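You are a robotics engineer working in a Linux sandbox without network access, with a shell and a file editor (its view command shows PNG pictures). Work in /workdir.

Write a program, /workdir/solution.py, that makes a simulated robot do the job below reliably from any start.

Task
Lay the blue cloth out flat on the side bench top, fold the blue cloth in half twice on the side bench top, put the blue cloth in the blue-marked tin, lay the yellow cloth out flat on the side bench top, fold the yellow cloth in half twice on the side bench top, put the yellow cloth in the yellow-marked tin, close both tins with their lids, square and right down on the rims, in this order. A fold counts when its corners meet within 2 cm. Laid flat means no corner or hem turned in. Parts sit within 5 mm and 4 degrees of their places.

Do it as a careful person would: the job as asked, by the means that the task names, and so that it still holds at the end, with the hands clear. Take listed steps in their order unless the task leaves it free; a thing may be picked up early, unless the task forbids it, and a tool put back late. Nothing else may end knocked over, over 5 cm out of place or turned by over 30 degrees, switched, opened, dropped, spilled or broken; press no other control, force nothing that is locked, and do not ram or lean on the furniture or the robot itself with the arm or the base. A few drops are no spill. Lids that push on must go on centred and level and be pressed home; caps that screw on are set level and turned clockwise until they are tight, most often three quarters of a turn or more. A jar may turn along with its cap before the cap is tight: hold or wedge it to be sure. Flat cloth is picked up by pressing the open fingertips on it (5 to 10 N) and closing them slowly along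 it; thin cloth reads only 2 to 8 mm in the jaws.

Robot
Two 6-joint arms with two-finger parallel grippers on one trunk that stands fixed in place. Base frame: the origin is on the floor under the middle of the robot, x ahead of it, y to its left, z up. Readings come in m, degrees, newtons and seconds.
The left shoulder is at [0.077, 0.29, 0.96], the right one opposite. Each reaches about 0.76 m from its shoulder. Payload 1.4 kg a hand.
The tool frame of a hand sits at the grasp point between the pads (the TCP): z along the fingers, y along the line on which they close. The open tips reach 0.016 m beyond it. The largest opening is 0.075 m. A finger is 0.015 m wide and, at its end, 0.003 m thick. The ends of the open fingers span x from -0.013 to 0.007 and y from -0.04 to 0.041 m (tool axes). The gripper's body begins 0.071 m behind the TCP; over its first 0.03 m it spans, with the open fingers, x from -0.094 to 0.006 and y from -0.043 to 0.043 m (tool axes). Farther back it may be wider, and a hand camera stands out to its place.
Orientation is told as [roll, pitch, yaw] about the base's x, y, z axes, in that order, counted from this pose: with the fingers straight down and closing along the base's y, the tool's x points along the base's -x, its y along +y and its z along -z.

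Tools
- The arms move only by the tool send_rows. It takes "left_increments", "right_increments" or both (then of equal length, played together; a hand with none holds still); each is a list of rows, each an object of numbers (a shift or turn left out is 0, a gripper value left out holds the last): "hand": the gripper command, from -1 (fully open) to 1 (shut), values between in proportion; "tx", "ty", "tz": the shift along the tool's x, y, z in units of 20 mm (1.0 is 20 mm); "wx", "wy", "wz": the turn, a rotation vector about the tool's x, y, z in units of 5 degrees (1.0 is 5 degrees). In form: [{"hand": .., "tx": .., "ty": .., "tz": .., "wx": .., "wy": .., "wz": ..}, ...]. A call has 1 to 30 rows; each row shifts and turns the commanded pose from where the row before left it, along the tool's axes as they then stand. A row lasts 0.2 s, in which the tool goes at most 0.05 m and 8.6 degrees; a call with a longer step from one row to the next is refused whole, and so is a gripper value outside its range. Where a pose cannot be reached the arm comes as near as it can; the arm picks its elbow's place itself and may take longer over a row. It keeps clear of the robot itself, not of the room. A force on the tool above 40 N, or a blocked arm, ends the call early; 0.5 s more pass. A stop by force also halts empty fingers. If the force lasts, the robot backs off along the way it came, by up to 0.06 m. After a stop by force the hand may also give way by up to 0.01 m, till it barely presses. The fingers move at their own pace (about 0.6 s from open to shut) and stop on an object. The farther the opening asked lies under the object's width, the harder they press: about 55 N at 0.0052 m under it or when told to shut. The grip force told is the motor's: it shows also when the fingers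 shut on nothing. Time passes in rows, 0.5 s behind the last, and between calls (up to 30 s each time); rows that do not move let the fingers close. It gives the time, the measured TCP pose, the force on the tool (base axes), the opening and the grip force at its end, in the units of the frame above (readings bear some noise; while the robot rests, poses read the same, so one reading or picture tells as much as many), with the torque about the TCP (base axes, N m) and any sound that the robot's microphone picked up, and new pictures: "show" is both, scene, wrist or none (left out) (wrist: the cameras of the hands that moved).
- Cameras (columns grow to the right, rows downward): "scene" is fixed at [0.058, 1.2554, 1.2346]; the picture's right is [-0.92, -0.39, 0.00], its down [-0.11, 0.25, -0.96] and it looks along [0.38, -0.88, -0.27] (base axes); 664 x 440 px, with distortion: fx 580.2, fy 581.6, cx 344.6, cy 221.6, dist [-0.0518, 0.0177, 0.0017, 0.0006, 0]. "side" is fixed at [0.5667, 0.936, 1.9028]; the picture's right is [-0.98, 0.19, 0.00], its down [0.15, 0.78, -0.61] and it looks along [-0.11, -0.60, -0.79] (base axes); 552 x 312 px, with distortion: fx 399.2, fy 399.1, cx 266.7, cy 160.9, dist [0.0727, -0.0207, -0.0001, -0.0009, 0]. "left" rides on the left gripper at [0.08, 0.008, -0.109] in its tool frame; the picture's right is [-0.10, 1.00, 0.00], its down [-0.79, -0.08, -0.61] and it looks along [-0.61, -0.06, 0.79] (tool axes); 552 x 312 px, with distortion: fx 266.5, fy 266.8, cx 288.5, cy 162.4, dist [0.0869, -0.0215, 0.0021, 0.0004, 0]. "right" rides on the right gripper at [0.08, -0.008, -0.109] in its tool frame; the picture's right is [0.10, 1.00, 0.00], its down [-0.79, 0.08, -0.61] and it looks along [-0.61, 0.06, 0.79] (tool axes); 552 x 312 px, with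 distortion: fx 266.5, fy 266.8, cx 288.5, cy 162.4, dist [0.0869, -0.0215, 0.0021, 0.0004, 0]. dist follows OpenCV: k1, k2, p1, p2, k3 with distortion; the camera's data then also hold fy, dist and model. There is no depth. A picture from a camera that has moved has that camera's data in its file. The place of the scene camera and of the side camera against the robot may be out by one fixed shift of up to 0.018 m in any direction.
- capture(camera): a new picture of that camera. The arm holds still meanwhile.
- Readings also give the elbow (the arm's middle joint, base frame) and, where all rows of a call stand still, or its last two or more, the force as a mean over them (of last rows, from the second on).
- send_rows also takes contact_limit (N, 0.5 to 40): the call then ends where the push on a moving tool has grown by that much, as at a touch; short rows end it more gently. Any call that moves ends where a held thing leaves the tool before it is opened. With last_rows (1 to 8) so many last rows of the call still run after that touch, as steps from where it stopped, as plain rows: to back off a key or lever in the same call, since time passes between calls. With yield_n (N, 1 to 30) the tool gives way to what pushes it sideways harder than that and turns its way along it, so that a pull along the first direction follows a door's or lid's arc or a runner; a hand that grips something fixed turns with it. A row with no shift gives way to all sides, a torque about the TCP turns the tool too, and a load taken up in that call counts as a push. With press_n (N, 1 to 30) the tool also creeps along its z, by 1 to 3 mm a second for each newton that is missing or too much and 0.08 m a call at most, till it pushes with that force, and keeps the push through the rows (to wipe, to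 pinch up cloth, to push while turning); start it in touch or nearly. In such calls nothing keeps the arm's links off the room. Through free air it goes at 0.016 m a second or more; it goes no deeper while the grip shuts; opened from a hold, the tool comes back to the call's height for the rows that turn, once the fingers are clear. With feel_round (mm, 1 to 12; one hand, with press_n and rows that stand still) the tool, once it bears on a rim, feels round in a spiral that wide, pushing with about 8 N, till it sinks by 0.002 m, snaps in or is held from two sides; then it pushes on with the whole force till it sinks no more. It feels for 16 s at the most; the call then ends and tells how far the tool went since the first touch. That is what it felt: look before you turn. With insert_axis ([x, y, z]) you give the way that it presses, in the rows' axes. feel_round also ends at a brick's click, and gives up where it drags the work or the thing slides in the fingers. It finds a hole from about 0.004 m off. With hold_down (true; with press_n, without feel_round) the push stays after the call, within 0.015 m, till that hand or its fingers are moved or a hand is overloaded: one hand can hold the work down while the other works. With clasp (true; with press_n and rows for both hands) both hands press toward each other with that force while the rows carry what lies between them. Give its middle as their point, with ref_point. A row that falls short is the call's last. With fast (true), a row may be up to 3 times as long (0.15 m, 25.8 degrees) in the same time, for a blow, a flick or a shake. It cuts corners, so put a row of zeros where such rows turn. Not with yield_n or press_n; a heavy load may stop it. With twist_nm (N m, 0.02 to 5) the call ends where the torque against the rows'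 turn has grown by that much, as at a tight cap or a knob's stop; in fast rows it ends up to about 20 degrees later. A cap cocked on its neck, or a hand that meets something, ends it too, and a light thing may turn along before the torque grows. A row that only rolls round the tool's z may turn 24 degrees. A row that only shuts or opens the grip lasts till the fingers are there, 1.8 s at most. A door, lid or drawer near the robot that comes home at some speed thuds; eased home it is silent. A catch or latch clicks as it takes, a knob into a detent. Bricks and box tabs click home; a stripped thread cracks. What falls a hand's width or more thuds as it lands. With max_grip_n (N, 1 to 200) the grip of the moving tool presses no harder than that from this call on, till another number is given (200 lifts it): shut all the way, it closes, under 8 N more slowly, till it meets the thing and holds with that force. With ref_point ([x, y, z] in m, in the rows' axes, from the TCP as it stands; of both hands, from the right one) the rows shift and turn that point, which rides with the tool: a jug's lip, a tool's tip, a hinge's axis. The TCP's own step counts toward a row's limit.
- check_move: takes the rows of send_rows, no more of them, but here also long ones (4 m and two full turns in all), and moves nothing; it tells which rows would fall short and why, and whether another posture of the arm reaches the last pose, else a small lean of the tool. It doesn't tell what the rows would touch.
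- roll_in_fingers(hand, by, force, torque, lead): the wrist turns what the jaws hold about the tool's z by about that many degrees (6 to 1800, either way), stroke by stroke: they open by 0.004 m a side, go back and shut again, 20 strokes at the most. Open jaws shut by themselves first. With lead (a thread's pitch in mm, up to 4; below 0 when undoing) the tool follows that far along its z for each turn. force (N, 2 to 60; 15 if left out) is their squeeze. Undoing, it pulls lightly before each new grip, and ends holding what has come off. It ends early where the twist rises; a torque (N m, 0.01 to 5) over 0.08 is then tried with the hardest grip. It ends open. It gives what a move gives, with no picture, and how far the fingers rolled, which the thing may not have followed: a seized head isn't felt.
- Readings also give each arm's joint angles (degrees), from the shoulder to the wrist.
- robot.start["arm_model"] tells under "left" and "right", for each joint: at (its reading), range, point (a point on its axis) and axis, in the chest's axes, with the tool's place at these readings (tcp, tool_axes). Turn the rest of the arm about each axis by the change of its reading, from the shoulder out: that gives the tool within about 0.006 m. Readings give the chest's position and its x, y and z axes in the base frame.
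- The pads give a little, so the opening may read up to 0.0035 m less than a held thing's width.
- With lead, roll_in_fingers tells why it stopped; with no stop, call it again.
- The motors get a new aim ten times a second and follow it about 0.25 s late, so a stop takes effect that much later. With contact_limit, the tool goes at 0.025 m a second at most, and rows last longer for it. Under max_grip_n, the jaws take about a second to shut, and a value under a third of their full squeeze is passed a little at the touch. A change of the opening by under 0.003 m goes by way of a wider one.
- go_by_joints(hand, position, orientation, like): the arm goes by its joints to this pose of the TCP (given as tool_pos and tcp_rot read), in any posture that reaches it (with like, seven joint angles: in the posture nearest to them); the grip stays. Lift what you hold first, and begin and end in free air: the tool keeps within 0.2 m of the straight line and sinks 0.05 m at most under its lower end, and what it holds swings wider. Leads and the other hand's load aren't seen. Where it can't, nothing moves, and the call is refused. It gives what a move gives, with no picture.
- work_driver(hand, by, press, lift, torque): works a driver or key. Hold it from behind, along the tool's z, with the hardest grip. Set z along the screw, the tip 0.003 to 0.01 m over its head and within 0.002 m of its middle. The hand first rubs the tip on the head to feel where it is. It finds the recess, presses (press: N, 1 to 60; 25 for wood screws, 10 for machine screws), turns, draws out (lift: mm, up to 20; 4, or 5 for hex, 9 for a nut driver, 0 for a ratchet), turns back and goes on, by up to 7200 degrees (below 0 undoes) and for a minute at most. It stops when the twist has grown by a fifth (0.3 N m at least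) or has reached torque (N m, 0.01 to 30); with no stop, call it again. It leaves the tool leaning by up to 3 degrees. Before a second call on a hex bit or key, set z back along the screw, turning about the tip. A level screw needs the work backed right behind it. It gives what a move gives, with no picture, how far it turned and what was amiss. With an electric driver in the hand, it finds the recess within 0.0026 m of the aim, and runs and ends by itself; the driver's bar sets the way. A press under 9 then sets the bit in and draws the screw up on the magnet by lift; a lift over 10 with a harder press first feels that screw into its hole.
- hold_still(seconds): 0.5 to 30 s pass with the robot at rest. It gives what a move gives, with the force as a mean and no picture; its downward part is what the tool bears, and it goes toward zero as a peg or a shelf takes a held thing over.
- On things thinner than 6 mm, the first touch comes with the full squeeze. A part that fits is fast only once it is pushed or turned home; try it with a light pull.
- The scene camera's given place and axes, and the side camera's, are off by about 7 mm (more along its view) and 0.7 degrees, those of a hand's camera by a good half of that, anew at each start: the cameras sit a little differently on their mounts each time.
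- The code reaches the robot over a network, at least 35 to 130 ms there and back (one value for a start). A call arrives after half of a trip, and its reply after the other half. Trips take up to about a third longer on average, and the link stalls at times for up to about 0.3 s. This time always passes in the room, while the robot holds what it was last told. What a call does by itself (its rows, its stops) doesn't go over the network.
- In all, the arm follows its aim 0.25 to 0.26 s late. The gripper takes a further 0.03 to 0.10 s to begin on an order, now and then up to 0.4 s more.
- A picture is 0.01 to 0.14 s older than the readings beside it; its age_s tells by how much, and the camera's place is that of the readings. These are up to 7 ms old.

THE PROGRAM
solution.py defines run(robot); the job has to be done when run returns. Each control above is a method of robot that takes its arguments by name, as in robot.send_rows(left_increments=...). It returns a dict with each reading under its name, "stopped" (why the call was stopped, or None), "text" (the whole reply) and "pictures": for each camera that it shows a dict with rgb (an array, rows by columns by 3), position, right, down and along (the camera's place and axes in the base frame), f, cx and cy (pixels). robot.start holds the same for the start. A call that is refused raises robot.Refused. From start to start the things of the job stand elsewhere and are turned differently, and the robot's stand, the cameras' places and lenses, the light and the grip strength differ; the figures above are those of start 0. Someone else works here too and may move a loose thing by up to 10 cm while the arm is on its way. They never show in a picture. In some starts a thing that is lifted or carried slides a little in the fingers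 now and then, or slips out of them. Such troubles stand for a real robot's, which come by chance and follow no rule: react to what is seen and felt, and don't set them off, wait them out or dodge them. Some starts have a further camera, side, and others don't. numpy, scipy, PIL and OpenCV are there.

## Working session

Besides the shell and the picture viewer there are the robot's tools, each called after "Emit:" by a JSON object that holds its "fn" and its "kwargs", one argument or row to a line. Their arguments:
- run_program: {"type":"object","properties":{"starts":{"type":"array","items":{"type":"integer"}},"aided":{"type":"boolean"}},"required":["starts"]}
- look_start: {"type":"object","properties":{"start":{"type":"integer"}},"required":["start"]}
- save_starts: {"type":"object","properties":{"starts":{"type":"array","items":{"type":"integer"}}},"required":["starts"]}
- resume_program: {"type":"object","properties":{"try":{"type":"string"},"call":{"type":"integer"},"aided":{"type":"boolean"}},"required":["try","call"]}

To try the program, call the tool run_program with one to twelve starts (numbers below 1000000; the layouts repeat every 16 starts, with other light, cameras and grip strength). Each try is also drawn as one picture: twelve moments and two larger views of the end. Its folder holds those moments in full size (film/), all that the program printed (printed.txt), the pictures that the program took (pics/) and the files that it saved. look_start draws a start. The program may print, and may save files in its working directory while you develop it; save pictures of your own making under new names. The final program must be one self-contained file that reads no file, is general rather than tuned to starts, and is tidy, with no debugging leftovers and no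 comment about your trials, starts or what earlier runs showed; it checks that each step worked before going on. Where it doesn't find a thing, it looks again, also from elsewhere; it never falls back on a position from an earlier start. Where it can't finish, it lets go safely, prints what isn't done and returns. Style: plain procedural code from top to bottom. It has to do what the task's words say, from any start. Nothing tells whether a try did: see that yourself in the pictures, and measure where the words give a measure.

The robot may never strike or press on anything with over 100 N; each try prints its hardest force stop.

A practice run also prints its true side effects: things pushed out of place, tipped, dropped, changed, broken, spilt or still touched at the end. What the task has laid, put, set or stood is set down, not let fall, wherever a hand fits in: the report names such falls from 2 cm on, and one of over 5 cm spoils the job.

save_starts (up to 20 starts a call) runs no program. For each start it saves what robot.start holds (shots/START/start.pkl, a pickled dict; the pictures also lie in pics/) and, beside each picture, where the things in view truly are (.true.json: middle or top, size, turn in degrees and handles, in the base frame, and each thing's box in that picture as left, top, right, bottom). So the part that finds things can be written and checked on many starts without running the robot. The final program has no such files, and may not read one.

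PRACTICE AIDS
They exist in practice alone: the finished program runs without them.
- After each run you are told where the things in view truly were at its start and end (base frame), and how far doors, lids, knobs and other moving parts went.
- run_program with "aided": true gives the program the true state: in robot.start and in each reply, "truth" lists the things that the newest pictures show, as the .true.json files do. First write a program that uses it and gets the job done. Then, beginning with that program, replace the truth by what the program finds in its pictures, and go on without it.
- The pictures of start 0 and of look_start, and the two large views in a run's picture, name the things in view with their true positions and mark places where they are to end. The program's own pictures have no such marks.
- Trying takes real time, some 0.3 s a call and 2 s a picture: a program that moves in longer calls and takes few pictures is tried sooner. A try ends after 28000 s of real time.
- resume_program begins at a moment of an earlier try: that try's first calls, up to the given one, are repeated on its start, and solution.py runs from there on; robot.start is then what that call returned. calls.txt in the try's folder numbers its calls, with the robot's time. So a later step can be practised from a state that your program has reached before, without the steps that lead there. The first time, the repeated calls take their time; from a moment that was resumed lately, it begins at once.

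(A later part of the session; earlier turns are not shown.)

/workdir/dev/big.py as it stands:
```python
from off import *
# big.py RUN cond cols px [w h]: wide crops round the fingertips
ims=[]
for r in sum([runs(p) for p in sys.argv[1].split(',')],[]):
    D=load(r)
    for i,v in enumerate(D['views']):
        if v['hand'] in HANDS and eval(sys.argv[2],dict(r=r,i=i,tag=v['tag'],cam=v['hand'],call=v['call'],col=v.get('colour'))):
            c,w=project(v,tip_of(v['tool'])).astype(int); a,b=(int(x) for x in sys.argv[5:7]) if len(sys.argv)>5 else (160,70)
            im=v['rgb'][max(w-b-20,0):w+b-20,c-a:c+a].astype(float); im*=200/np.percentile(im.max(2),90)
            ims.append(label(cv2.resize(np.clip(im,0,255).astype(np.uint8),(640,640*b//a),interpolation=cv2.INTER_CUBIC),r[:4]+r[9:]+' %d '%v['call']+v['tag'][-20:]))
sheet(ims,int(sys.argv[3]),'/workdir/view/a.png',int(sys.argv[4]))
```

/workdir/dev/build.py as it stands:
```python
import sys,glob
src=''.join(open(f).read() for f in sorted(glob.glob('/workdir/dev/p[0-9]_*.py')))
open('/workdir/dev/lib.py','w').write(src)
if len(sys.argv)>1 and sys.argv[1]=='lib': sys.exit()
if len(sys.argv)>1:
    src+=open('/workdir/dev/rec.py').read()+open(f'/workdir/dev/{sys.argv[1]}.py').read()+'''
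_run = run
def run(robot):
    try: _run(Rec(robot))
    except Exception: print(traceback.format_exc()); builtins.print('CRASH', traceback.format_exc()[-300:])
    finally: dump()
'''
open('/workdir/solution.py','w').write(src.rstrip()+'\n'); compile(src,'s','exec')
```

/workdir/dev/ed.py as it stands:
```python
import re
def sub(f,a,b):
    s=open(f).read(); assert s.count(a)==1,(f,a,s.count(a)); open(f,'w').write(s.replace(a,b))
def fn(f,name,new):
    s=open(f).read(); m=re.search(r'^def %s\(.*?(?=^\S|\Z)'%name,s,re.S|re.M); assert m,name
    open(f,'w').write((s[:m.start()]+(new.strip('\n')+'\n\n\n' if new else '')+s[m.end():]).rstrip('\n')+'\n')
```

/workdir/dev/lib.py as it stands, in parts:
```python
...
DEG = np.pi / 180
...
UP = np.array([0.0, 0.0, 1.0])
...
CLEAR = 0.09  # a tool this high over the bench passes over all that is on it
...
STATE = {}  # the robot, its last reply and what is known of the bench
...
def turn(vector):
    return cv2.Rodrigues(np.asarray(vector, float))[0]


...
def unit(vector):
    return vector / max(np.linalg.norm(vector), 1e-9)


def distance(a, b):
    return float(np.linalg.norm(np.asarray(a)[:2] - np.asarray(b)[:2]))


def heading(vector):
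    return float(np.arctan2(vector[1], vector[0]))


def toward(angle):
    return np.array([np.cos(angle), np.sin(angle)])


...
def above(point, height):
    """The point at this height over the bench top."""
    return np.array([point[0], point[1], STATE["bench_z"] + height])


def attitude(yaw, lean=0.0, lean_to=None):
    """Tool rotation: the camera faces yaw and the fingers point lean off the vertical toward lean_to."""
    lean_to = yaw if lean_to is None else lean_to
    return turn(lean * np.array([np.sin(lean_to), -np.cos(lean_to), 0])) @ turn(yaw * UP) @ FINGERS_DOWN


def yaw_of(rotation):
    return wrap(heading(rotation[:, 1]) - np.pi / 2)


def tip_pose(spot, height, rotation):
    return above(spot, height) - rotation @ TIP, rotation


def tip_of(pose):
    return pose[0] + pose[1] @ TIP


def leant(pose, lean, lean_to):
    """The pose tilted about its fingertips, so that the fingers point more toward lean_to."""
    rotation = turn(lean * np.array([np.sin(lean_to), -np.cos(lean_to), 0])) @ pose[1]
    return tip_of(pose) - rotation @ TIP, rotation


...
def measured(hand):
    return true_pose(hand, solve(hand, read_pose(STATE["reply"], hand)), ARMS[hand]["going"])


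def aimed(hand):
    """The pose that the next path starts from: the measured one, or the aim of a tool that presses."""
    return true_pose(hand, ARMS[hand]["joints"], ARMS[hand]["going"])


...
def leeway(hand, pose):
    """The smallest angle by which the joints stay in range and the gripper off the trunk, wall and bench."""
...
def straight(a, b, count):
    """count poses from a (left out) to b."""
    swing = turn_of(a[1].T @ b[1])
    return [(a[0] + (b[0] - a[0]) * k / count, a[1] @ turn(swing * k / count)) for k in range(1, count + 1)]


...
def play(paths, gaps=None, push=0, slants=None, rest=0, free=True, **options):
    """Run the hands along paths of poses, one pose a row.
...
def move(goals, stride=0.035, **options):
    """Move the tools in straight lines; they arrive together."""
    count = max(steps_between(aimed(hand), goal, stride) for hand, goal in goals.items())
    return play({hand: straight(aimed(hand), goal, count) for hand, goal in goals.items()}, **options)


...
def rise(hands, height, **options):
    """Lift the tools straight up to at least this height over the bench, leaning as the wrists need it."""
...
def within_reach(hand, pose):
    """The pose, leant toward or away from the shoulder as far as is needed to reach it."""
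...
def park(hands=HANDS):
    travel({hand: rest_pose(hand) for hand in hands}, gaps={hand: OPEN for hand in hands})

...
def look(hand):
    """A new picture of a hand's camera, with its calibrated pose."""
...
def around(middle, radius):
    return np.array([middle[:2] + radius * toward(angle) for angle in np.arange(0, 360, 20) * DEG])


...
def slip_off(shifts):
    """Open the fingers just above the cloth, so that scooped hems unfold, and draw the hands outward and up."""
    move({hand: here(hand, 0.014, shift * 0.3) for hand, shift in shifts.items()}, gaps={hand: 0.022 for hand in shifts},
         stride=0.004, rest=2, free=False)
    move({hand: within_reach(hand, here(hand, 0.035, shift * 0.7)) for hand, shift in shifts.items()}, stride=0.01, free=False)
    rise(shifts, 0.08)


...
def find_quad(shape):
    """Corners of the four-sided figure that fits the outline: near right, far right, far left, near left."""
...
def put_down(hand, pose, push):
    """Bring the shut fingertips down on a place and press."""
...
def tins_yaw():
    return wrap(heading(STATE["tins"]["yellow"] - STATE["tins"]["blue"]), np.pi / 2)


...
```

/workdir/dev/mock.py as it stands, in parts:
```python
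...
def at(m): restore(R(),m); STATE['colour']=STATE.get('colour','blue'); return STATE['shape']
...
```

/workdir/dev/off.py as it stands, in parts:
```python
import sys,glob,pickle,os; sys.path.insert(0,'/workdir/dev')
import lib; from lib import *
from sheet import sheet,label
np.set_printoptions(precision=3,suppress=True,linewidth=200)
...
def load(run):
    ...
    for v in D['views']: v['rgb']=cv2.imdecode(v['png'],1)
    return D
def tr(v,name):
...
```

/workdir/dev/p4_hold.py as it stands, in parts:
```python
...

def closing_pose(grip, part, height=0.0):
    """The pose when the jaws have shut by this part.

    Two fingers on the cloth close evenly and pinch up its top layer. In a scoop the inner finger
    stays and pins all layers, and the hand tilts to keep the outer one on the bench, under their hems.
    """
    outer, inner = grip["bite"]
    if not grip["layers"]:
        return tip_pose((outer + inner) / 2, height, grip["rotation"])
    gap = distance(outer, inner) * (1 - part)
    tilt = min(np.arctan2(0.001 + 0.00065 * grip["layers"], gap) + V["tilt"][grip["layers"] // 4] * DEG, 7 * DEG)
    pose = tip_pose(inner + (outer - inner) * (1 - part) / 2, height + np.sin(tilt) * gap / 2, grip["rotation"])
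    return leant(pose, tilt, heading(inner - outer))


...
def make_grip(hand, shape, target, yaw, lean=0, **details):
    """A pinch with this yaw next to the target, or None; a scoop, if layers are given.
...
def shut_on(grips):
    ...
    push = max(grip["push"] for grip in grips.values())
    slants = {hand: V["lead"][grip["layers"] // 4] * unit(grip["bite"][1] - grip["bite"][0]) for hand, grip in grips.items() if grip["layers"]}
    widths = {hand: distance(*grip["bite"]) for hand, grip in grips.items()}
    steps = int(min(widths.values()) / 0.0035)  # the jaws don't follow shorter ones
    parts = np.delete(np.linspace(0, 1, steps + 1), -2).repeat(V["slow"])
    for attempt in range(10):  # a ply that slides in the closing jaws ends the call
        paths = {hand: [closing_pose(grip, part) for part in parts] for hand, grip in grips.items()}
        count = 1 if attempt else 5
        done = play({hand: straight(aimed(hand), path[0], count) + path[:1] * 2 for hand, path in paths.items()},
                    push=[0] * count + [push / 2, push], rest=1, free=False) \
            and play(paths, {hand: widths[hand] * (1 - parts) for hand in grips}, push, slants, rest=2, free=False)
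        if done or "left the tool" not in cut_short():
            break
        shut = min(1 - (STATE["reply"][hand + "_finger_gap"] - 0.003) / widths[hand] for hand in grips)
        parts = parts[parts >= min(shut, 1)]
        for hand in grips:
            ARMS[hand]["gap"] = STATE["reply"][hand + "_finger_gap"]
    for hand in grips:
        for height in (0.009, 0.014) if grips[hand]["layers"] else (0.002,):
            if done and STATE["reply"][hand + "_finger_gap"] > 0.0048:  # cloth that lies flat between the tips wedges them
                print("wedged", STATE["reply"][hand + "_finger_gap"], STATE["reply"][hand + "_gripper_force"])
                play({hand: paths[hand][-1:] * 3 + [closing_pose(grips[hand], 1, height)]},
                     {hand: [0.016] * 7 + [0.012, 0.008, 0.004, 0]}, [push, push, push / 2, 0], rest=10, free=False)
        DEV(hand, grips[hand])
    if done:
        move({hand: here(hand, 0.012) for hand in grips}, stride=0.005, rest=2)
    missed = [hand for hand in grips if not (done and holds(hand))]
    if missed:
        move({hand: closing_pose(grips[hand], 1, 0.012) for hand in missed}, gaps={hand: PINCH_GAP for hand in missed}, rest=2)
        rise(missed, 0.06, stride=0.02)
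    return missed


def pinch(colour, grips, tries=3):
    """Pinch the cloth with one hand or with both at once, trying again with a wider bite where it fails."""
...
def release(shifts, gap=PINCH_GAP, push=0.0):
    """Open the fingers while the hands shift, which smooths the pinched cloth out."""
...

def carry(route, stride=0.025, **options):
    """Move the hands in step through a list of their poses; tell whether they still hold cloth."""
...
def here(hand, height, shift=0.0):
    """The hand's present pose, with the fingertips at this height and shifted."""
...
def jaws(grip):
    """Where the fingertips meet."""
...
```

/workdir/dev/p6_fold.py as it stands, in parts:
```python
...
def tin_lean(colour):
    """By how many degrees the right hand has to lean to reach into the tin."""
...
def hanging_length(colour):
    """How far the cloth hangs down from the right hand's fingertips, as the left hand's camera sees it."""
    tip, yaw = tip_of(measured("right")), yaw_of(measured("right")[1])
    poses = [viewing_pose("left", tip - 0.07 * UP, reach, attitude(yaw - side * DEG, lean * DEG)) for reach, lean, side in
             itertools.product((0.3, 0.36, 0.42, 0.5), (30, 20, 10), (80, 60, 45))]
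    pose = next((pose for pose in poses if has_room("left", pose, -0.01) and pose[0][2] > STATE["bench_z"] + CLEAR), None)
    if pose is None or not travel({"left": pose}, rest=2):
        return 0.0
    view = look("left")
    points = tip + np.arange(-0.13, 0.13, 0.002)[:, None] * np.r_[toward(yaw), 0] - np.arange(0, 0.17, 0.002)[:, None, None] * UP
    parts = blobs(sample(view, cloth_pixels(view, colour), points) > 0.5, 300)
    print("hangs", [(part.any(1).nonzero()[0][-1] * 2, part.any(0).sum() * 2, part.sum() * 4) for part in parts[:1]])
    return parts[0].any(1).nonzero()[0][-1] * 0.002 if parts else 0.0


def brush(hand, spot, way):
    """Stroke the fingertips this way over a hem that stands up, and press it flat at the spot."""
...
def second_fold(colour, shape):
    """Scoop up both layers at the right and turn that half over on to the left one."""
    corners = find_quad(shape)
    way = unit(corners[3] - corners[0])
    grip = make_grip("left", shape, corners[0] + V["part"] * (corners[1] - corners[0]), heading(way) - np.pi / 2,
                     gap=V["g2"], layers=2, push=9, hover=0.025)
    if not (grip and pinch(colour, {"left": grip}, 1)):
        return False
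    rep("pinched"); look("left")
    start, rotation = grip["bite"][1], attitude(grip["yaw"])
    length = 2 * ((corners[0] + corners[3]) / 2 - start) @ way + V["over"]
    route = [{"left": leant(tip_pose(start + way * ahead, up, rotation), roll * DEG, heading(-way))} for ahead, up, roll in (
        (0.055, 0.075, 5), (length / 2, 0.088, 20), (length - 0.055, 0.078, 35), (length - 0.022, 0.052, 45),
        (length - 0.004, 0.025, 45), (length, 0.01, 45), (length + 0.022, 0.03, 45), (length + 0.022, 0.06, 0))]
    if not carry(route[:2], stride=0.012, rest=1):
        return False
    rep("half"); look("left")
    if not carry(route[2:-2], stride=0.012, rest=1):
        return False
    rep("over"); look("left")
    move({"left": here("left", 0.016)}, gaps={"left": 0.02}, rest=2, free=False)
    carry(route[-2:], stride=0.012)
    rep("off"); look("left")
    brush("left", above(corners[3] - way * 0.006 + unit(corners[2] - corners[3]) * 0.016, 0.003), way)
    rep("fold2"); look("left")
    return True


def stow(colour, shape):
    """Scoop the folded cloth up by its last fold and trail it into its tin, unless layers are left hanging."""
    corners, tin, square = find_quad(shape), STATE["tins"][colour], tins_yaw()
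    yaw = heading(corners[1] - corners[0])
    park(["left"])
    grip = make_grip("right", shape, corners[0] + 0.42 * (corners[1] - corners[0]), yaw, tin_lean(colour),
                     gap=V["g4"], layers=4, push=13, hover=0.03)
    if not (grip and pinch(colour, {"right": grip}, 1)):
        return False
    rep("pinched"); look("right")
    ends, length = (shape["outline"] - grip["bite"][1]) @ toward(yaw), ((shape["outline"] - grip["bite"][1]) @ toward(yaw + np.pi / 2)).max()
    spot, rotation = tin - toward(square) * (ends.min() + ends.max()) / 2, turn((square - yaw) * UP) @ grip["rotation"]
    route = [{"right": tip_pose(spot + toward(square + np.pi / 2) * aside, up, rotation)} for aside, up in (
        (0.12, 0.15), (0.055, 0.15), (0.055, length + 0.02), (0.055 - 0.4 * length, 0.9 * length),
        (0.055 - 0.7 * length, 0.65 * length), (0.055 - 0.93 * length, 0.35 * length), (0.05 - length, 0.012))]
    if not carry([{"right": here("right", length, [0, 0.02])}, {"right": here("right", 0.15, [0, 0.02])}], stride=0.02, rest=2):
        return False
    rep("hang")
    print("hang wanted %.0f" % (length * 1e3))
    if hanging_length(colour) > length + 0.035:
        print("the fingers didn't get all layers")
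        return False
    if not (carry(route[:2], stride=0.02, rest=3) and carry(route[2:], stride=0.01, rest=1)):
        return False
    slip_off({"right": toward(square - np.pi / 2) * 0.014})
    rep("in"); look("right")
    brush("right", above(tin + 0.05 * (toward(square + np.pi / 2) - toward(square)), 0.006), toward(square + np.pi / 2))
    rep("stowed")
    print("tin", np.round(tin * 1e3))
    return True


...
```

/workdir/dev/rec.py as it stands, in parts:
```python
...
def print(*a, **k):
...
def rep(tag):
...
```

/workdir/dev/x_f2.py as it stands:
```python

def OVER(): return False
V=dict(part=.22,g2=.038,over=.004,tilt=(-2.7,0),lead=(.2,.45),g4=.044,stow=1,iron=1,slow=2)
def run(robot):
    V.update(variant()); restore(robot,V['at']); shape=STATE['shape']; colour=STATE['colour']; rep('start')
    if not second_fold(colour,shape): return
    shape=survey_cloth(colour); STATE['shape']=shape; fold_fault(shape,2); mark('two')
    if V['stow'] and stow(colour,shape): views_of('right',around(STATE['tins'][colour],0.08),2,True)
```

View /workdir/view/a.png

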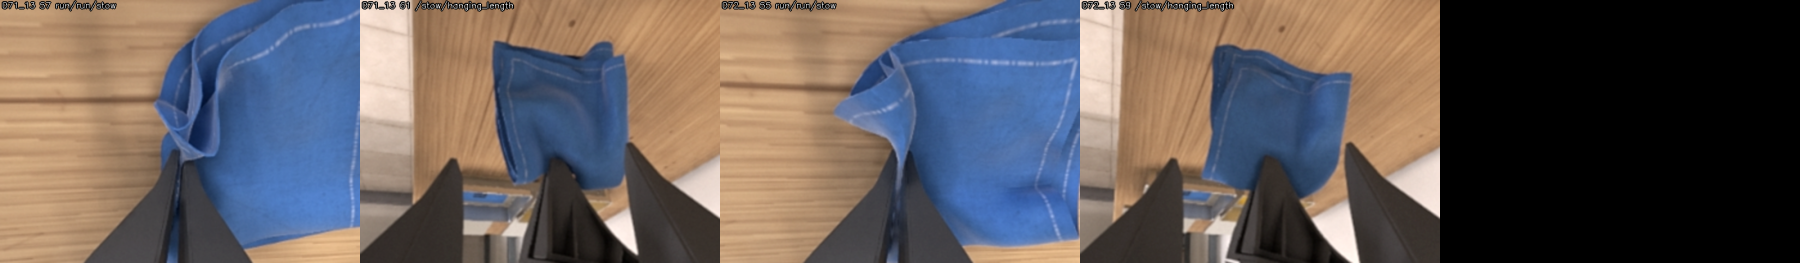

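```bash
cd /workdir/dev; python3 - <<'E'
from ed import *
fn('p4_hold.py','closing_pose','''def closing_pose(grip, part, height=0.0):
    """The pose when the jaws have shut by this part.

    Two fingers on the cloth close evenly and pinch up its top layer. In a scoop the inner finger pins
    all layers; the outer one slides up to their edge, and then the hand rolls so that it lifts them.
    """
    outer, inner = grip["bite"]
    if not grip["layers"]:
        return tip_pose((outer + inner) / 2, height, grip["rotation"])
    gap, thickness = distance(outer, inner) * (1 - part), 0.001 + 0.00065 * grip["layers"]
    tilt = thickness / max(gap, 0.03) + (V["tilt"][grip["layers"] // 4] - np.interp(grip["gap"] - gap, V["ramp"], (0, V["roll"]))) * DEG
    pose = tip_pose(inner + unit(outer - inner) * np.cos(tilt) * gap / 2, height + thickness - np.sin(tilt) * gap / 2, grip["rotation"])
    return leant(pose, tilt, heading(inner - outer))
''')
sub('p6_fold.py','''(0.055, 0.075, 5), (length / 2, 0.088, 20)''','''(0.055, 0.075, 15), (length / 2, 0.088, 25)''')
sub('p6_fold.py','''    if not carry([{"right": here("right", length, [0, 0.02])}, {"right": here("right", 0.15, [0, 0.02])}], stride=0.02, rest=2):''',
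'''    if not carry([{"right": tip_pose(grip["bite"][1] + [0, 0.02], up, grip["rotation"])} for up in (length, 0.15)], stride=0.02, rest=2):''')
sub('p6_fold.py','length + 0.035','length + 0.075')
sub('p4_hold.py','''        done = play({hand: straight(aimed(hand), path[0], count) + path[:1] * 2 for hand, path in paths.items()},
                    push=[0] * count + [push / 2, push], rest=1, free=False) \\
''','''        done = play({hand: straight(aimed(hand), path[0], count) + path[:1] * 2 for hand, path in paths.items()},
                    push=[0] * count + [push / 2, push], rest=1, free=False) \\
''')
E
sed -i 's/slow=2/slow=2,roll=22,ramp=(.005,.021)/' x_f2.py; python3 build.py x_f2; A="at='067_start13/mark_380.pkl'"; printf "$A,lead=(.15,.15),tilt=(-1.3,-1.3),g4=.04\n$A,lead=(0,0),tilt=(0,0),g4=.04,g2=.034,ramp=(.003,.015),roll=18\n" > queue.txt
```

```text
(no output)
```

Emit:
{"fn": "resume_program", "kwargs": {
  "try": "067_start13",
  "call": 380,
  "aided": true
}}

```text
start 13: the program ran to its end; ended at 892 s after 78 calls; force stops 0; side effects: none; picture: runs/073_start13/film.png
truly, at the start (base frame, m): blue cloth middle [0.438, 0.181, 0.746], its own corners [[0.403, 0.288, 0.731], [0.45, 0.211, 0.73], [0.48, 0.13, 0.736], [0.364, 0.218, 0.731]], 31% lying open; side bench top top [0.534, -0.14, 0.73], turned -90.0 degrees; blue-marked tin top [0.404, -0.32, 0.733], turned -90.0 degrees; yellow cloth middle [0.658, 0.204, 0.744], its own corners [[0.538, 0.207, 0.735], [0.596, 0.169, 0.731], [0.761, 0.204, 0.731], [0.698, 0.306, 0.732]], 39% lying open; yellow-marked tin top [0.586, -0.32, 0.733], turned -90.0 degrees; square tin lid middle [0.378, -0.539, 0.747], turned -90.0 degrees; square tin lid middle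 [0.607, -0.54, 0.747], turned -89.0 degrees; strapped tin pair middle [0.495, -0.32, 0.75], turned -90.0 degrees
truly, at the end (base frame, m): blue cloth middle [0.384, -0.329, 0.745], its own corners [[0.348, -0.264, 0.744], [0.325, -0.382, 0.76], [0.361, -0.263, 0.735], [0.395, -0.26, 0.782]], 26% lying open; side bench top top [0.534, -0.14, 0.73], turned -90.0 degrees; blue-marked tin top [0.401, -0.337, 0.733], turned -86.0 degrees; yellow cloth middle [0.658, 0.204, 0.744], its own corners [[0.538, 0.207, 0.735], [0.596, 0.169, 0.731], [0.761, 0.204, 0.731], [0.698, 0.306, 0.732]], 39% lying open; yellow-marked tin top [0.583, -0.325, 0.733], turned -86.0 degrees; square tin lid middle [0.378, -0.539, 0.747], turned -90.0 degrees; square tin lid middle [0.607, -0.54, 0.747], turned -89.0 degrees; strapped tin pair middle [0.492, -0.331, 0.75], turned -86.0 degrees
```

Emit:
{"fn": "resume_program", "kwargs": {
  "try": "067_start13",
  "call": 380,
  "aided": true
}}

```text
start 13: the program ran to its end; ended at 887 s after 75 calls; force stops 0; side effects: none; picture: runs/074_start13/film.png
truly, at the start (base frame, m): blue cloth middle [0.438, 0.181, 0.746], its own corners [[0.403, 0.288, 0.731], [0.45, 0.211, 0.73], [0.48, 0.13, 0.736], [0.364, 0.218, 0.731]], 31% lying open; side bench top top [0.534, -0.14, 0.73], turned -90.0 degrees; blue-marked tin top [0.404, -0.32, 0.733], turned -90.0 degrees; yellow cloth middle [0.658, 0.204, 0.744], its own corners [[0.538, 0.207, 0.735], [0.596, 0.169, 0.731], [0.761, 0.204, 0.731], [0.698, 0.306, 0.732]], 39% lying open; yellow-marked tin top [0.586, -0.32, 0.733], turned -90.0 degrees; square tin lid middle [0.378, -0.539, 0.747], turned -90.0 degrees; square tin lid middle [0.607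, -0.54, 0.747], turned -89.0 degrees; strapped tin pair middle [0.495, -0.32, 0.75], turned -90.0 degrees
truly, at the end (base frame, m): blue cloth middle [0.4, -0.31, 0.744], its own corners [[0.338, -0.273, 0.735], [0.361, -0.256, 0.737], [0.344, -0.243, 0.74], [0.348, -0.263, 0.736]], 26% lying open; side bench top top [0.534, -0.14, 0.73], turned -90.0 degrees; blue-marked tin top [0.404, -0.32, 0.733], turned -90.0 degrees; yellow cloth middle [0.658, 0.204, 0.744], its own corners [[0.538, 0.207, 0.735], [0.596, 0.169, 0.731], [0.761, 0.204, 0.731], [0.698, 0.306, 0.732]], 39% lying open; yellow-marked tin top [0.586, -0.32, 0.733], turned -90.0 degrees; square tin lid middle [0.378, -0.539, 0.747], turned -90.0 degrees; square tin lid middle [0.607, -0.54, 0.747], turned -89.0 degrees; strapped tin pair middle [0.495, -0.32, 0.75], turned -90.0 degrees
```

```bash
cd /workdir/dev; ./F 073 074; python3 big.py '073*,074*' "i==3 or 'stow' in tag or call>62" 6 320 150 110
```

```text
23:30:22
0 VARIANT at='067_start13/mark_380.pkl',lead=(.15,.15),tilt=(-1.3,-1.3),g4=.04
10 wedged 0.0062 7.2
12   pinch left [ 0.36 -0.08] gap 2.0 tilt -19.4 outer -0,16.4 inner 2,15.7 F -0,0 T -0.04
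14 pinched pairs 8 [342,162,1]+[-6,-3,5] 40 [337,-71,6]+[2,27,30] top 36 0.47 [361,-45,16]2.0
24 off pairs 7 [342,163,1]+[-4,0,6] 170 [317,-16,1]+[19,169,11] top 35 0.34
30 fold2 pairs 6 [342,163,1]+[-4,0,5] 170 [317,-16,1]+[18,169,9] top 35 0.34
41 extent 2 [130. 211.] fill 0.76
51 STOP 10 (right hand)
54   pinch right [ 0.38 -0.01] gap 2.0 tilt -18.3 outer -8,0.8 inner -6,0.2 F -4,14 T -0.05
56 pinched pairs 7 [341,161,1]+[-4,1,6] 156 [317,-3,1]+[14,155,6] top 35 0.3 [354,14,7]2.0
59 hang pairs 34 [353,73,1]+[8,33,2] 118 [324,30,125]+[18,61,-100] top 175 0.14 [357,45,149]2.0
61 hangs [((168), (126), (14096))]
67 in pairs 64 [383,-260,55]+[-47,-9,-42] 110 [331,-274,25]+[-20,-108,9] top 55 0.27
73 stowed pairs 58 [384,-261,52]+[-34,-3,-47] 121 [337,-265,14]+[-25,-118,16] top 52 0.26
73 tin [ 392. -321.]
0 VARIANT at='067_start13/mark_380.pkl',lead=(0,0),tilt=(0,0),g4=.04,g2=.034,ramp=(.003,.015),roll=18
11   pinch left [ 0.36 -0.08] gap 2.3 tilt -13.8 outer -3,3.2 inner -1,2.6 F -2,7 T 0.01
13 pinched pairs 8 [342,161,1]+[-6,-3,5] 7 [344,-50,15]+[-6,3,2] top 26 0.46 [362,-51,14]2.3
29 fold2 all 71 at [348,154] [[-4,15,1],[16,-49,14],[-6,18,11],[-7,15,7]] top 28 0.26
40 extent 2 [121. 125.] fill 0.94
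52   pinch right [0.38 0.05] gap 3.5 tilt -14.8 outer -18,2.2 inner -14,1.3 F -3,13 T -0.12
54 pinched all 76 at [354,161] [[-4,17,1],[14,-54,16],[-5,20,13],[-5,18,6]] top 29 0.24 [382,76,13]2.0
57 hang all 40 at [321,126] [[-4,-13,38],[11,8,69],[-2,14,45],[-6,-8,42]] top 163 0.11 [377,110,150]2.0
59 hangs [((150), (140), (15844))]
65 in all 34 at [324,-270] [[-8,-14,5],[11,-2,8],[-4,19,10],[1,-4,7]] top 38 0.25
71 stowed all 31 at [336,-259] [[-10,-14,5],[13,3,7],[-4,16,10],[0,-4,6]] top 39 0.26
71 tin [ 392. -321.]
```

View /workdir/view/a.png

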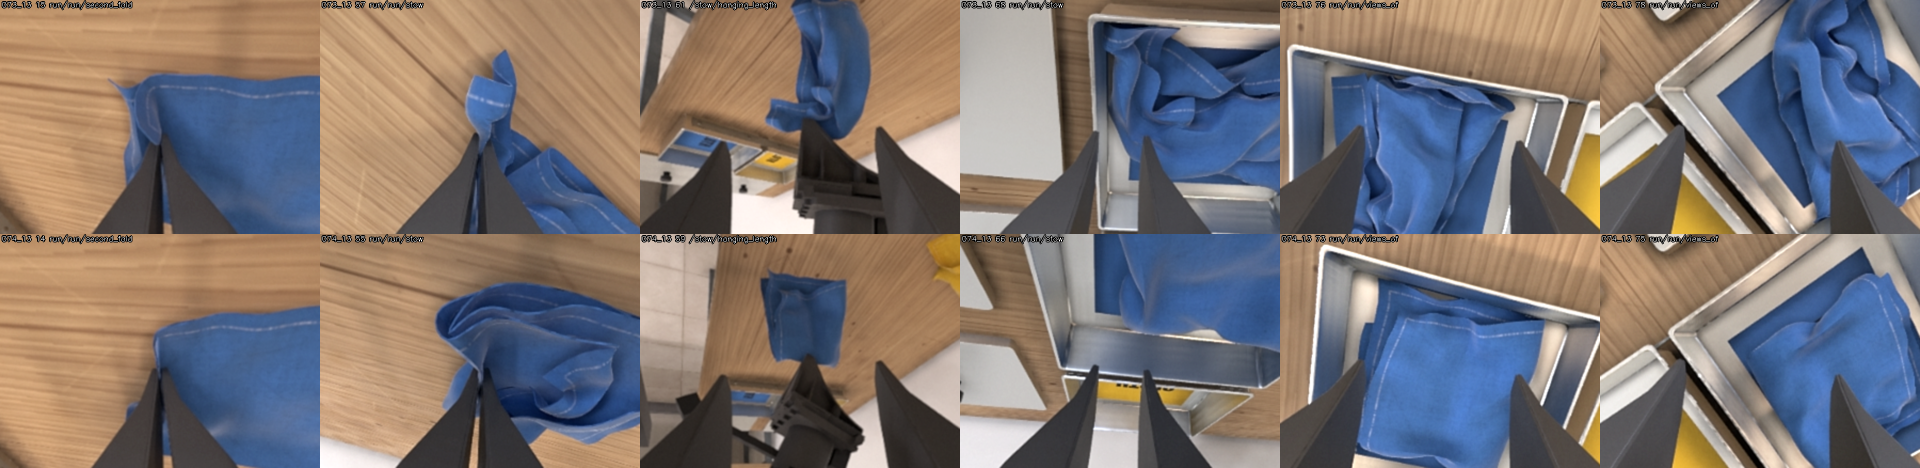

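```bash
cd /workdir/dev; python3 - <<'E'
from ed import *
fn('p4_hold.py','closing_pose','''def closing_pose(grip, part, height=0.0):
    """The pose when the jaws have shut by this part.

    Two fingers on the cloth close evenly and pinch up its top layer. In a scoop the inner finger
    stays and pins all layers, and the hand tilts to keep the outer one on the bench, under their hems.
    """
    outer, inner = grip["bite"]
    if not grip["layers"]:
        return tip_pose((outer + inner) / 2, height, grip["rotation"])
    gap = distance(outer, inner) * (1 - part)
    tilt = min(np.arctan2(0.001 + 0.00065 * grip["layers"], gap) + V["tilt"][grip["layers"] // 4] * DEG, 7 * DEG)
    pose = tip_pose(inner + (outer - inner) * (1 - part) / 2, height + np.sin(tilt) * gap / 2, grip["rotation"])
    return leant(pose, tilt, heading(inner - outer))
''')
sub('p6_fold.py','''(0.055, 0.075, 15), (length / 2, 0.088, 25)''','''(0.055, 0.075, 5), (length / 2, 0.088, 20)''')
fn('p6_fold.py','stow','''def stow(colour, shape):
    """Pinch the folded cloth along its last fold, where the outer layer wraps all others, and trail it into its tin."""
    corners, tin, square = find_quad(shape), STATE["tins"][colour], tins_yaw()
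    yaw = heading(corners[1] - corners[0]) + np.pi / 2
    park(["left"])
    grip = make_grip("right", shape, corners[0] + V["p4"] * (corners[1] - corners[0]), yaw, V["l4"],
                     gap=V["g4"], margin=V["m4"], push=13, hover=0.03)
    if not (grip and pinch(colour, {"right": grip}, 1)):
        return False
    rep("pinched"); look("right")
    ends, length = (shape["outline"] - jaws(grip)) @ toward(yaw - np.pi / 2), ((shape["outline"] - jaws(grip)) @ toward(yaw)).max()
    spot, rotation = tin - toward(square) * (ends.min() + ends.max()) / 2, turn((square + np.pi / 2 - yaw) * UP) @ grip["rotation"]
    route = [{"right": tip_pose(spot + toward(square + np.pi / 2) * aside, up, rotation)} for aside, up in (
        (0.12, 0.17), (0.02, 0.17), (0.02, length + 0.01), (-0.01, 0.8 * length),
        (-0.03, 0.55 * length), (-0.042, 0.3 * length), (-0.048, 0.012))]
    if not carry([{"right": tip_pose(jaws(grip) + [0, 0.02], up, grip["rotation"])} for up in (length, 0.17)], stride=0.02, rest=2):
        return False
    rep("hang"); look("right")
    hanging_length(colour)
    if not (carry(route[:2], stride=0.02, rest=3) and carry(route[2:], stride=0.01, rest=1)):
        return False
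    rep("in"); look("right")
    release({"right": np.zeros(2)}, grip["gap"], 2)
    rise(["right"], CLEAR, stride=0.02)
    rep("stowed")
    print("tin", np.round(tin * 1e3))
    return True
''')
sub('p6_fold.py','tip, yaw = tip_of(measured("right")), yaw_of(measured("right")[1])','tip, yaw = tip_of(measured("right")), 0')
E
sed -i 's/,roll=22,ramp=(.005,.021)/,p4=.5,l4=0,m4=.008/; s/tilt=(-2.7,0),lead=(.2,.45)/tilt=(-2,0),lead=(.25,.3)/' x_f2.py; python3 build.py x_f2; A="at='067_start13/mark_380.pkl'"; printf "$A,g4=.04\n" > queue.txt
```

```text
(no output)
```

Emit:
{"fn": "resume_program", "kwargs": {
  "try": "067_start13",
  "call": 380,
  "aided": true
}}

```text
start 13: the program ran to its end; ended at 900 s after 72 calls; force stops 0; side effects: none; picture: runs/075_start13/film.png
truly, at the start (base frame, m): blue cloth middle [0.438, 0.181, 0.746], its own corners [[0.403, 0.288, 0.731], [0.45, 0.211, 0.73], [0.48, 0.13, 0.736], [0.364, 0.218, 0.731]], 31% lying open; side bench top top [0.534, -0.14, 0.73], turned -90.0 degrees; blue-marked tin top [0.404, -0.32, 0.733], turned -90.0 degrees; yellow cloth middle [0.658, 0.204, 0.744], its own corners [[0.538, 0.207, 0.735], [0.596, 0.169, 0.731], [0.761, 0.204, 0.731], [0.698, 0.306, 0.732]], 39% lying open; yellow-marked tin top [0.586, -0.32, 0.733], turned -90.0 degrees; square tin lid middle [0.378, -0.539, 0.747], turned -90.0 degrees; square tin lid middle [0.607, -0.54, 0.747], turned -89.0 degrees; strapped tin pair middle [0.495, -0.32, 0.75], turned -90.0 degrees
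truly, at the end (base frame, m): blue cloth middle [0.412, -0.3, 0.752], its own corners [[0.362, -0.327, 0.735], [0.345, -0.292, 0.735], [0.417, -0.205, 0.792], [0.433, -0.208, 0.731]], 30% lying open; side bench top top [0.534, -0.14, 0.73], turned -90.0 degrees; blue-marked tin top [0.404, -0.32, 0.733], turned -90.0 degrees; yellow cloth middle [0.658, 0.204, 0.744], its own corners [[0.538, 0.207, 0.735], [0.596, 0.169, 0.731], [0.761, 0.204, 0.731], [0.698, 0.306, 0.732]], 39% lying open; yellow-marked tin top [0.586, -0.32, 0.733], turned -90.0 degrees; square tin lid middle [0.378, -0.539, 0.747], turned -90.0 degrees; square tin lid middle [0.607, -0.54, 0.747], turned -89.0 degrees; strapped tin pair middle [0.495, -0.32, 0.75], turned -90.0 degrees
```

```bash
cd /workdir/dev; ./F 075; python3 big.py '075*' "'stow' in tag or call>62" 6 320 150 110
```

```text
23:34:32
0 VARIANT at='067_start13/mark_380.pkl',g4=.04
10 wedged 0.0082 13.1
12   pinch left [ 0.36 -0.08] gap 2.3 tilt 7.2 outer 2,8.3 inner 4,8.6 F 0,0 T -0.04
14 pinched pairs 6 [337,157,1]+[-4,-1,5] 27 [353,-52,16]+[3,8,26] top 42 0.46 [364,-43,9]2.3
30 fold2 all 23 at [349,171] [[-5,5,1],[10,-9,11],[3,-3,4],[-7,7,7]] top 20 0.28
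41 extent 2 [125. 127.] fill 0.97
53   pinch right [0.37 0.05] gap 1.6 tilt 1.3 outer 2,-0.8 inner 3,-0.8 F 0,16 T 0.00
55 pinched all 24 at [344,161] [[-2,6,1],[2,-15,11],[4,3,7],[-4,7,6]] top 39 0.24 [382,52,17]1.6
58 hang pairs 51 [392,77,4]+[-21,46,-3] 99 [319,71,41]+[22,52,81] top 190 0.17 [376,73,169]1.6
61 hangs [((168), (140), (17804))]
64 in pairs 63 [423,-209,1]+[-16,2,61] 33 [350,-324,5]+[2,33,3] top 67 0.29 [393,-366,13]1.6
68 stowed pairs 63 [422,-210,1]+[-16,3,61] 39 [350,-328,5]+[-17,35,0] top 67 0.3
68 tin [ 392. -321.]
```

View /workdir/view/a.png

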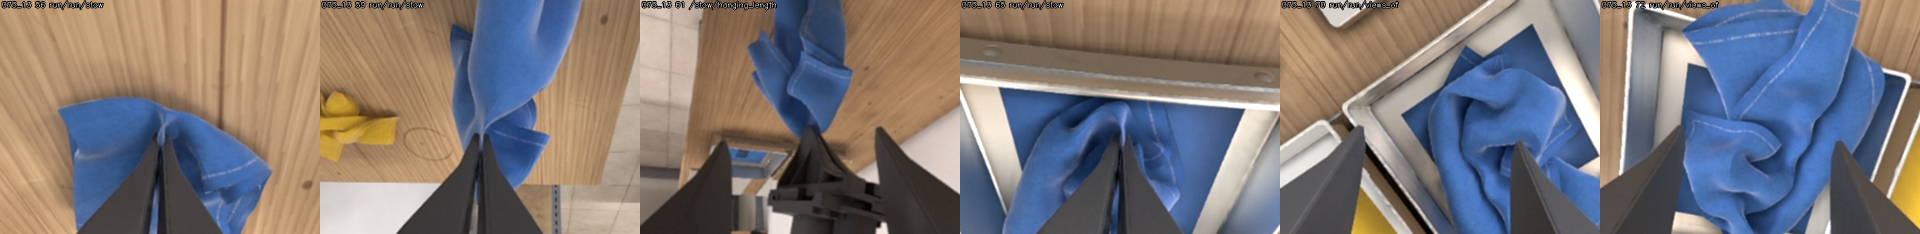

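```bash
cd /workdir/dev; python3 - <<'E'
from ed import *
fn('p6_fold.py','stow','''def stow(colour, shape):
    """Scoop the folded cloth up by the hems next to its corners and trail it into its tin."""
    corners, tin, square = find_quad(shape), STATE["tins"][colour], tins_yaw()
    yaw = heading(corners[2] - corners[3])
    park(["left"])
    grip = make_grip("right", shape, corners[3] + V["p4"] * (corners[2] - corners[3]), yaw, tin_lean(colour),
                     gap=V["g4"], layers=4, push=V["n4"], hover=0.03)
    if not (grip and pinch(colour, {"right": grip}, 1)):
        return False
    rep("pinched"); look("right")
    way, offsets = toward(square + np.pi / 2), shape["outline"] - jaws(grip)
    ends, length = offsets @ toward(yaw), (offsets @ toward(yaw - np.pi / 2)).max()
    spot, rotation = tin - toward(square) * (ends.min() + ends.max()) / 2, turn((square - yaw) * UP) @ grip["rotation"]
    route = [{"right": tip_pose(spot + way * aside, up, rotation)} for aside, up in (
        (0.12, 0.16), (-0.055, 0.16), (-0.055, length + 0.02), (0.4 * length - 0.055, 0.9 * length),
        (0.7 * length - 0.055, 0.65 * length), (0.93 * length - 0.055, 0.35 * length), (length - 0.055, 0.012))]
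    if not carry([{"right": tip_pose(jaws(grip) - way * back * length, up, grip["rotation"])}
                  for back, up in ((0.3, 0.7 * length), (0.8, length), (1, 0.16))], stride=0.015, rest=2):
        return False
    rep("hang"); look("right")
    hanging_length(colour)
    if not (carry(route[:2], stride=0.02, rest=3) and carry(route[2:], stride=0.01, rest=1)):
        return False
    rep("in"); look("right")
    slip_off({"right": way * 0.014})
    rep("off")
    brush("right", above(spot + toward(square) * (ends.min() + 0.018) + way * 0.055, 0.006), way)
    rep("stowed")
    print("tin", np.round(tin * 1e3))
    return True
''')
E
sed -i 's/p4=.5,l4=0,m4=.008/p4=.4,n4=9/; s/tilt=(-2,0),lead=(.25,.3)/tilt=(-2.7,-2.7),lead=(.2,.2)/' x_f2.py; python3 build.py x_f2; A="at='067_start13/mark_380.pkl'"; printf "$A,g4=.04,over=0\n" > queue.txt; python3 mock.py <<'E'
s=at('071_start13/mark_421.pkl')
for x in (.30,.33,.36,.39): print(x,[(y,[l for l in range(-21,43,3) if leeway('right',tip_pose([x,y],0,attitude(0,l*DEG)))>DEG][:1]) for y in (.1,.13,.16,.19,.22)])
E
```

```text
[0 832s 0r] 0.3 [(0.1, [-3]), (0.13, []), (0.16, []), (0.19, []), (0.22, [])]
[0 832s 0r] 0.33 [(0.1, [6]), (0.13, [15]), (0.16, []), (0.19, []), (0.22, [])]
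[0 832s 0r] 0.36 [(0.1, [12]), (0.13, [21]), (0.16, [33]), (0.19, []), (0.22, [])]
[0 832s 0r] 0.39 [(0.1, [18]), (0.13, [27]), (0.16, [39]), (0.19, []), (0.22, [])]
```

```bash
cd /workdir/dev; python3 - <<'E'
from ed import *
sub('p6_fold.py','''    rep("fold2"); look("left")
''','''    rep("fold2"); look("left")
    first, last = (within_reach("left", tip_pose(corners.mean(0) + way * ahead, 0.003, rotation)) for ahead in (0.035, -0.075))
    if put_down("left", first, 4):
        move({"left": last}, stride=0.008, push=4, rest=1, free=False)
    rise(["left"], CLEAR, stride=0.02)
    rep("drawn")
''')
sub('p6_fold.py','''    brush("left"''','''    STATE["cloths"][colour] = around(corners.mean(0) - way * 0.05, 0.09)
    brush("left"''')
E
python3 build.py x_f2
```

```text
(no output)
```

Emit:
{"fn": "resume_program", "kwargs": {
  "try": "067_start13",
  "call": 380,
  "aided": true
}}

```text
start 13: the program ran to its end; ended at 902 s after 84 calls; force stops 0; side effects: none; picture: runs/076_start13/film.png
truly, at the start (base frame, m): blue cloth middle [0.438, 0.181, 0.746], its own corners [[0.403, 0.288, 0.731], [0.45, 0.211, 0.73], [0.48, 0.13, 0.736], [0.364, 0.218, 0.731]], 31% lying open; side bench top top [0.534, -0.14, 0.73], turned -90.0 degrees; blue-marked tin top [0.404, -0.32, 0.733], turned -90.0 degrees; yellow cloth middle [0.658, 0.204, 0.744], its own corners [[0.538, 0.207, 0.735], [0.596, 0.169, 0.731], [0.761, 0.204, 0.731], [0.698, 0.306, 0.732]], 39% lying open; yellow-marked tin top [0.586, -0.32, 0.733], turned -90.0 degrees; square tin lid middle [0.378, -0.539, 0.747], turned -90.0 degrees; square tin lid middle [0.607, -0.54, 0.747], turned -89.0 degrees; strapped tin pair middle [0.495, -0.32, 0.75], turned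 -90.0 degrees
truly, at the end (base frame, m): blue cloth middle [0.397, -0.303, 0.74], its own corners [[0.349, -0.243, 0.735], [0.353, -0.254, 0.745], [0.348, -0.243, 0.739], [0.346, -0.243, 0.736]], 26% lying open; side bench top top [0.534, -0.14, 0.73], turned -90.0 degrees; blue-marked tin top [0.404, -0.32, 0.733], turned -90.0 degrees; yellow cloth middle [0.658, 0.204, 0.744], its own corners [[0.538, 0.207, 0.735], [0.596, 0.169, 0.731], [0.761, 0.204, 0.731], [0.698, 0.306, 0.732]], 39% lying open; yellow-marked tin top [0.586, -0.32, 0.733], turned -90.0 degrees; square tin lid middle [0.378, -0.539, 0.747], turned -90.0 degrees; square tin lid middle [0.607, -0.54, 0.747], turned -89.0 degrees; strapped tin pair middle [0.495, -0.32, 0.75], turned -90.0 degrees
```

```bash
cd /workdir/dev; ./F 076; python3 big.py '076*' "'stow' in tag or call>70 or ('approach' in tag and call>20)" 7 270 150 110
```

```text
23:39:06
9 wedged 0.0074 13.0
11   pinch left [ 0.36 -0.08] gap 2.7 tilt 6.9 outer -2,8.6 inner 1,8.9 F 1,-1 T -0.02
13 pinched pairs 7 [336,156,1]+[-5,-2,5] 23 [355,-45,12]+[-4,2,23] top 35 0.46 [365,-46,9]2.7
29 fold2 all 21 at [340,157] [[-3,3,1],[10,-10,9],[-1,4,6],[-6,4,6]] top 18 0.27
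37 drawn all 21 at [341,55] [[-3,3,1],[10,-9,10],[-1,3,7],[-6,4,6]] top 18 0.27 [397,-30,75]0.0
47 extent 2 [123. 124.] fill 0.97
59   pinch right [0.38 0.05] gap 2.7 tilt 7.4 outer -1,-1.0 inner 1,-0.6 F -5,9 T 0.07
61 pinched all 17 at [344,29] [[1,4,26],[5,-7,31],[-7,3,36],[1,-1,30]] top 42 0.21 [377,16,7]2.7
64 hang all 15 at [341,-67] [[0,4,179],[3,-5,186],[-6,0,192],[2,0,183]] top 194 0.08 [379,-71,161]2.7
67 hangs [((72), (112), (7272))]
70 in all 15 at [342,-283] [[1,6,35],[4,-7,41],[-6,1,46],[2,-1,38]] top 49 0.2 [380,-288,16]2.7
80 stowed all 16 at [338,-246] [[0,3,5],[4,-8,15],[-1,3,9],[-3,3,6]] top 29 0.26
80 tin [ 392. -321.]
```

View /workdir/view/a.png

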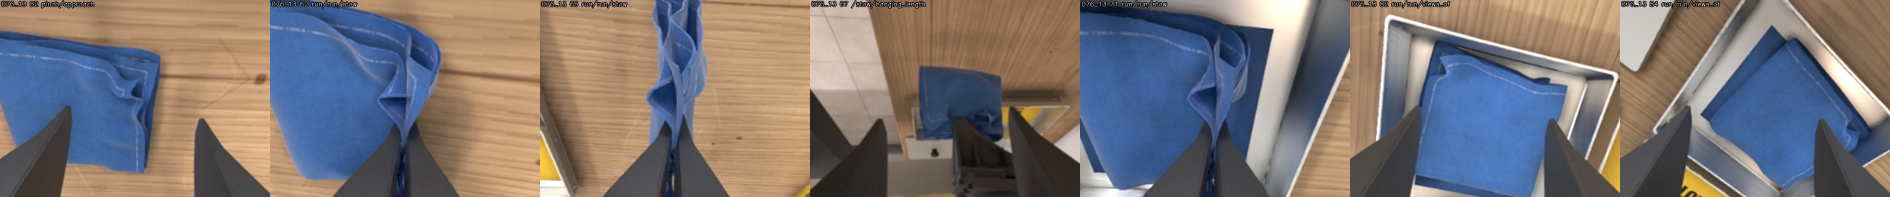

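```bash
cd /workdir/dev; cp p6_fold.py ../old/p6_h.py; cp p4_hold.py ../old/p4_h.py; python3 - <<'E'
from ed import *
sub('p4_hold.py','''        for height in (0.009, 0.014) if grips[hand]["layers"] else (0.002,):
''','''        if done and STATE["reply"][hand + "_finger_gap"] > 0.0048:
            print("wedged", STATE["reply"][hand + "_finger_gap"], STATE["reply"][hand + "_gripper_force"]); look(hand)
            play({hand: paths[hand][-1:]}, None, push, slants, rest=6, free=False)
            print("waited", STATE["reply"][hand + "_finger_gap"], STATE["reply"][hand + "_gripper_force"])
            play({hand: [closing_pose(grips[hand], 1, 0.008)]}, None, 0, rest=4, free=False)
            print("lifted", STATE["reply"][hand + "_finger_gap"], STATE["reply"][hand + "_gripper_force"])
            play({hand: [closing_pose(grips[hand], 1, 0.008)]}, {hand: [STATE["reply"][hand + "_finger_gap"] + 0.001, 0]}, 0, rest=6, free=False)
            print("nibbled", STATE["reply"][hand + "_finger_gap"], STATE["reply"][hand + "_gripper_force"]); look(hand)
        for height in (0.009, 0.014) if grips[hand]["layers"] else (0.002,):
''')
E
python3 build.py x_f2; A="at='067_start13/mark_380.pkl'"; printf "$A,g4=.036,over=.004,g2=.04,p4=.3\n$A,g4=.042,over=.004,g2=.034,part=.25,n4=11,lead=(.27,.25)\n" > queue.txt
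```

```text
(no output)
```

Emit:
{"fn": "resume_program", "kwargs": {
  "try": "067_start13",
  "call": 380,
  "aided": true
}}

```text
start 13: the program ran to its end; ended at 904 s after 89 calls; force stops 0; side effects: none; picture: runs/077_start13/film.png
truly, at the start (base frame, m): blue cloth middle [0.438, 0.181, 0.746], its own corners [[0.403, 0.288, 0.731], [0.45, 0.211, 0.73], [0.48, 0.13, 0.736], [0.364, 0.218, 0.731]], 31% lying open; side bench top top [0.534, -0.14, 0.73], turned -90.0 degrees; blue-marked tin top [0.404, -0.32, 0.733], turned -90.0 degrees; yellow cloth middle [0.658, 0.204, 0.744], its own corners [[0.538, 0.207, 0.735], [0.596, 0.169, 0.731], [0.761, 0.204, 0.731], [0.698, 0.306, 0.732]], 39% lying open; yellow-marked tin top [0.586, -0.32, 0.733], turned -90.0 degrees; square tin lid middle [0.378, -0.539, 0.747], turned -90.0 degrees; square tin lid middle [0.607, -0.54, 0.747], turned -89.0 degrees; strapped tin pair middle [0.495, -0.32, 0.75], turned -90.0 degrees
truly, at the end (base frame, m): blue cloth middle [0.387, -0.324, 0.741], its own corners [[0.328, -0.279, 0.736], [0.357, -0.247, 0.739], [0.353, -0.243, 0.735], [0.332, -0.28, 0.744]], 29% lying open; side bench top top [0.534, -0.14, 0.73], turned -90.0 degrees; blue-marked tin top [0.404, -0.32, 0.733], turned -90.0 degrees; yellow cloth middle [0.658, 0.204, 0.744], its own corners [[0.538, 0.207, 0.735], [0.596, 0.169, 0.731], [0.761, 0.204, 0.731], [0.698, 0.306, 0.732]], 39% lying open; yellow-marked tin top [0.586, -0.32, 0.733], turned -90.0 degrees; square tin lid middle [0.378, -0.539, 0.747], turned -90.0 degrees; square tin lid middle [0.607, -0.54, 0.747], turned -89.0 degrees; strapped tin pair middle [0.495, -0.32, 0.75], turned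 -90.0 degrees
```

Emit:
{"fn": "resume_program", "kwargs": {
  "try": "067_start13",
  "call": 380,
  "aided": true
}}

```text
start 13: the program ran to its end; ended at 906 s after 89 calls; force stops 0; side effects: none; picture: runs/078_start13/film.png
truly, at the start (base frame, m): blue cloth middle [0.438, 0.181, 0.746], its own corners [[0.403, 0.288, 0.731], [0.45, 0.211, 0.73], [0.48, 0.13, 0.736], [0.364, 0.218, 0.731]], 31% lying open; side bench top top [0.534, -0.14, 0.73], turned -90.0 degrees; blue-marked tin top [0.404, -0.32, 0.733], turned -90.0 degrees; yellow cloth middle [0.658, 0.204, 0.744], its own corners [[0.538, 0.207, 0.735], [0.596, 0.169, 0.731], [0.761, 0.204, 0.731], [0.698, 0.306, 0.732]], 39% lying open; yellow-marked tin top [0.586, -0.32, 0.733], turned -90.0 degrees; square tin lid middle [0.378, -0.539, 0.747], turned -90.0 degrees; square tin lid middle [0.607, -0.54, 0.747], turned -89.0 degrees; strapped tin pair middle [0.495, -0.32, 0.75], turned -90.0 degrees
truly, at the end (base frame, m): blue cloth middle [0.402, -0.31, 0.739], its own corners [[0.355, -0.249, 0.735], [0.35, -0.258, 0.749], [0.354, -0.252, 0.742], [0.351, -0.248, 0.738]], 26% lying open; side bench top top [0.534, -0.14, 0.73], turned -90.0 degrees; blue-marked tin top [0.404, -0.32, 0.733], turned -90.0 degrees; yellow cloth middle [0.658, 0.204, 0.744], its own corners [[0.538, 0.207, 0.735], [0.596, 0.169, 0.731], [0.761, 0.204, 0.731], [0.698, 0.306, 0.732]], 39% lying open; yellow-marked tin top [0.586, -0.32, 0.733], turned -90.0 degrees; square tin lid middle [0.378, -0.539, 0.747], turned -90.0 degrees; square tin lid middle [0.607, -0.54, 0.747], turned -89.0 degrees; strapped tin pair middle [0.495, -0.32, 0.75], turned -90.0 degrees
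```

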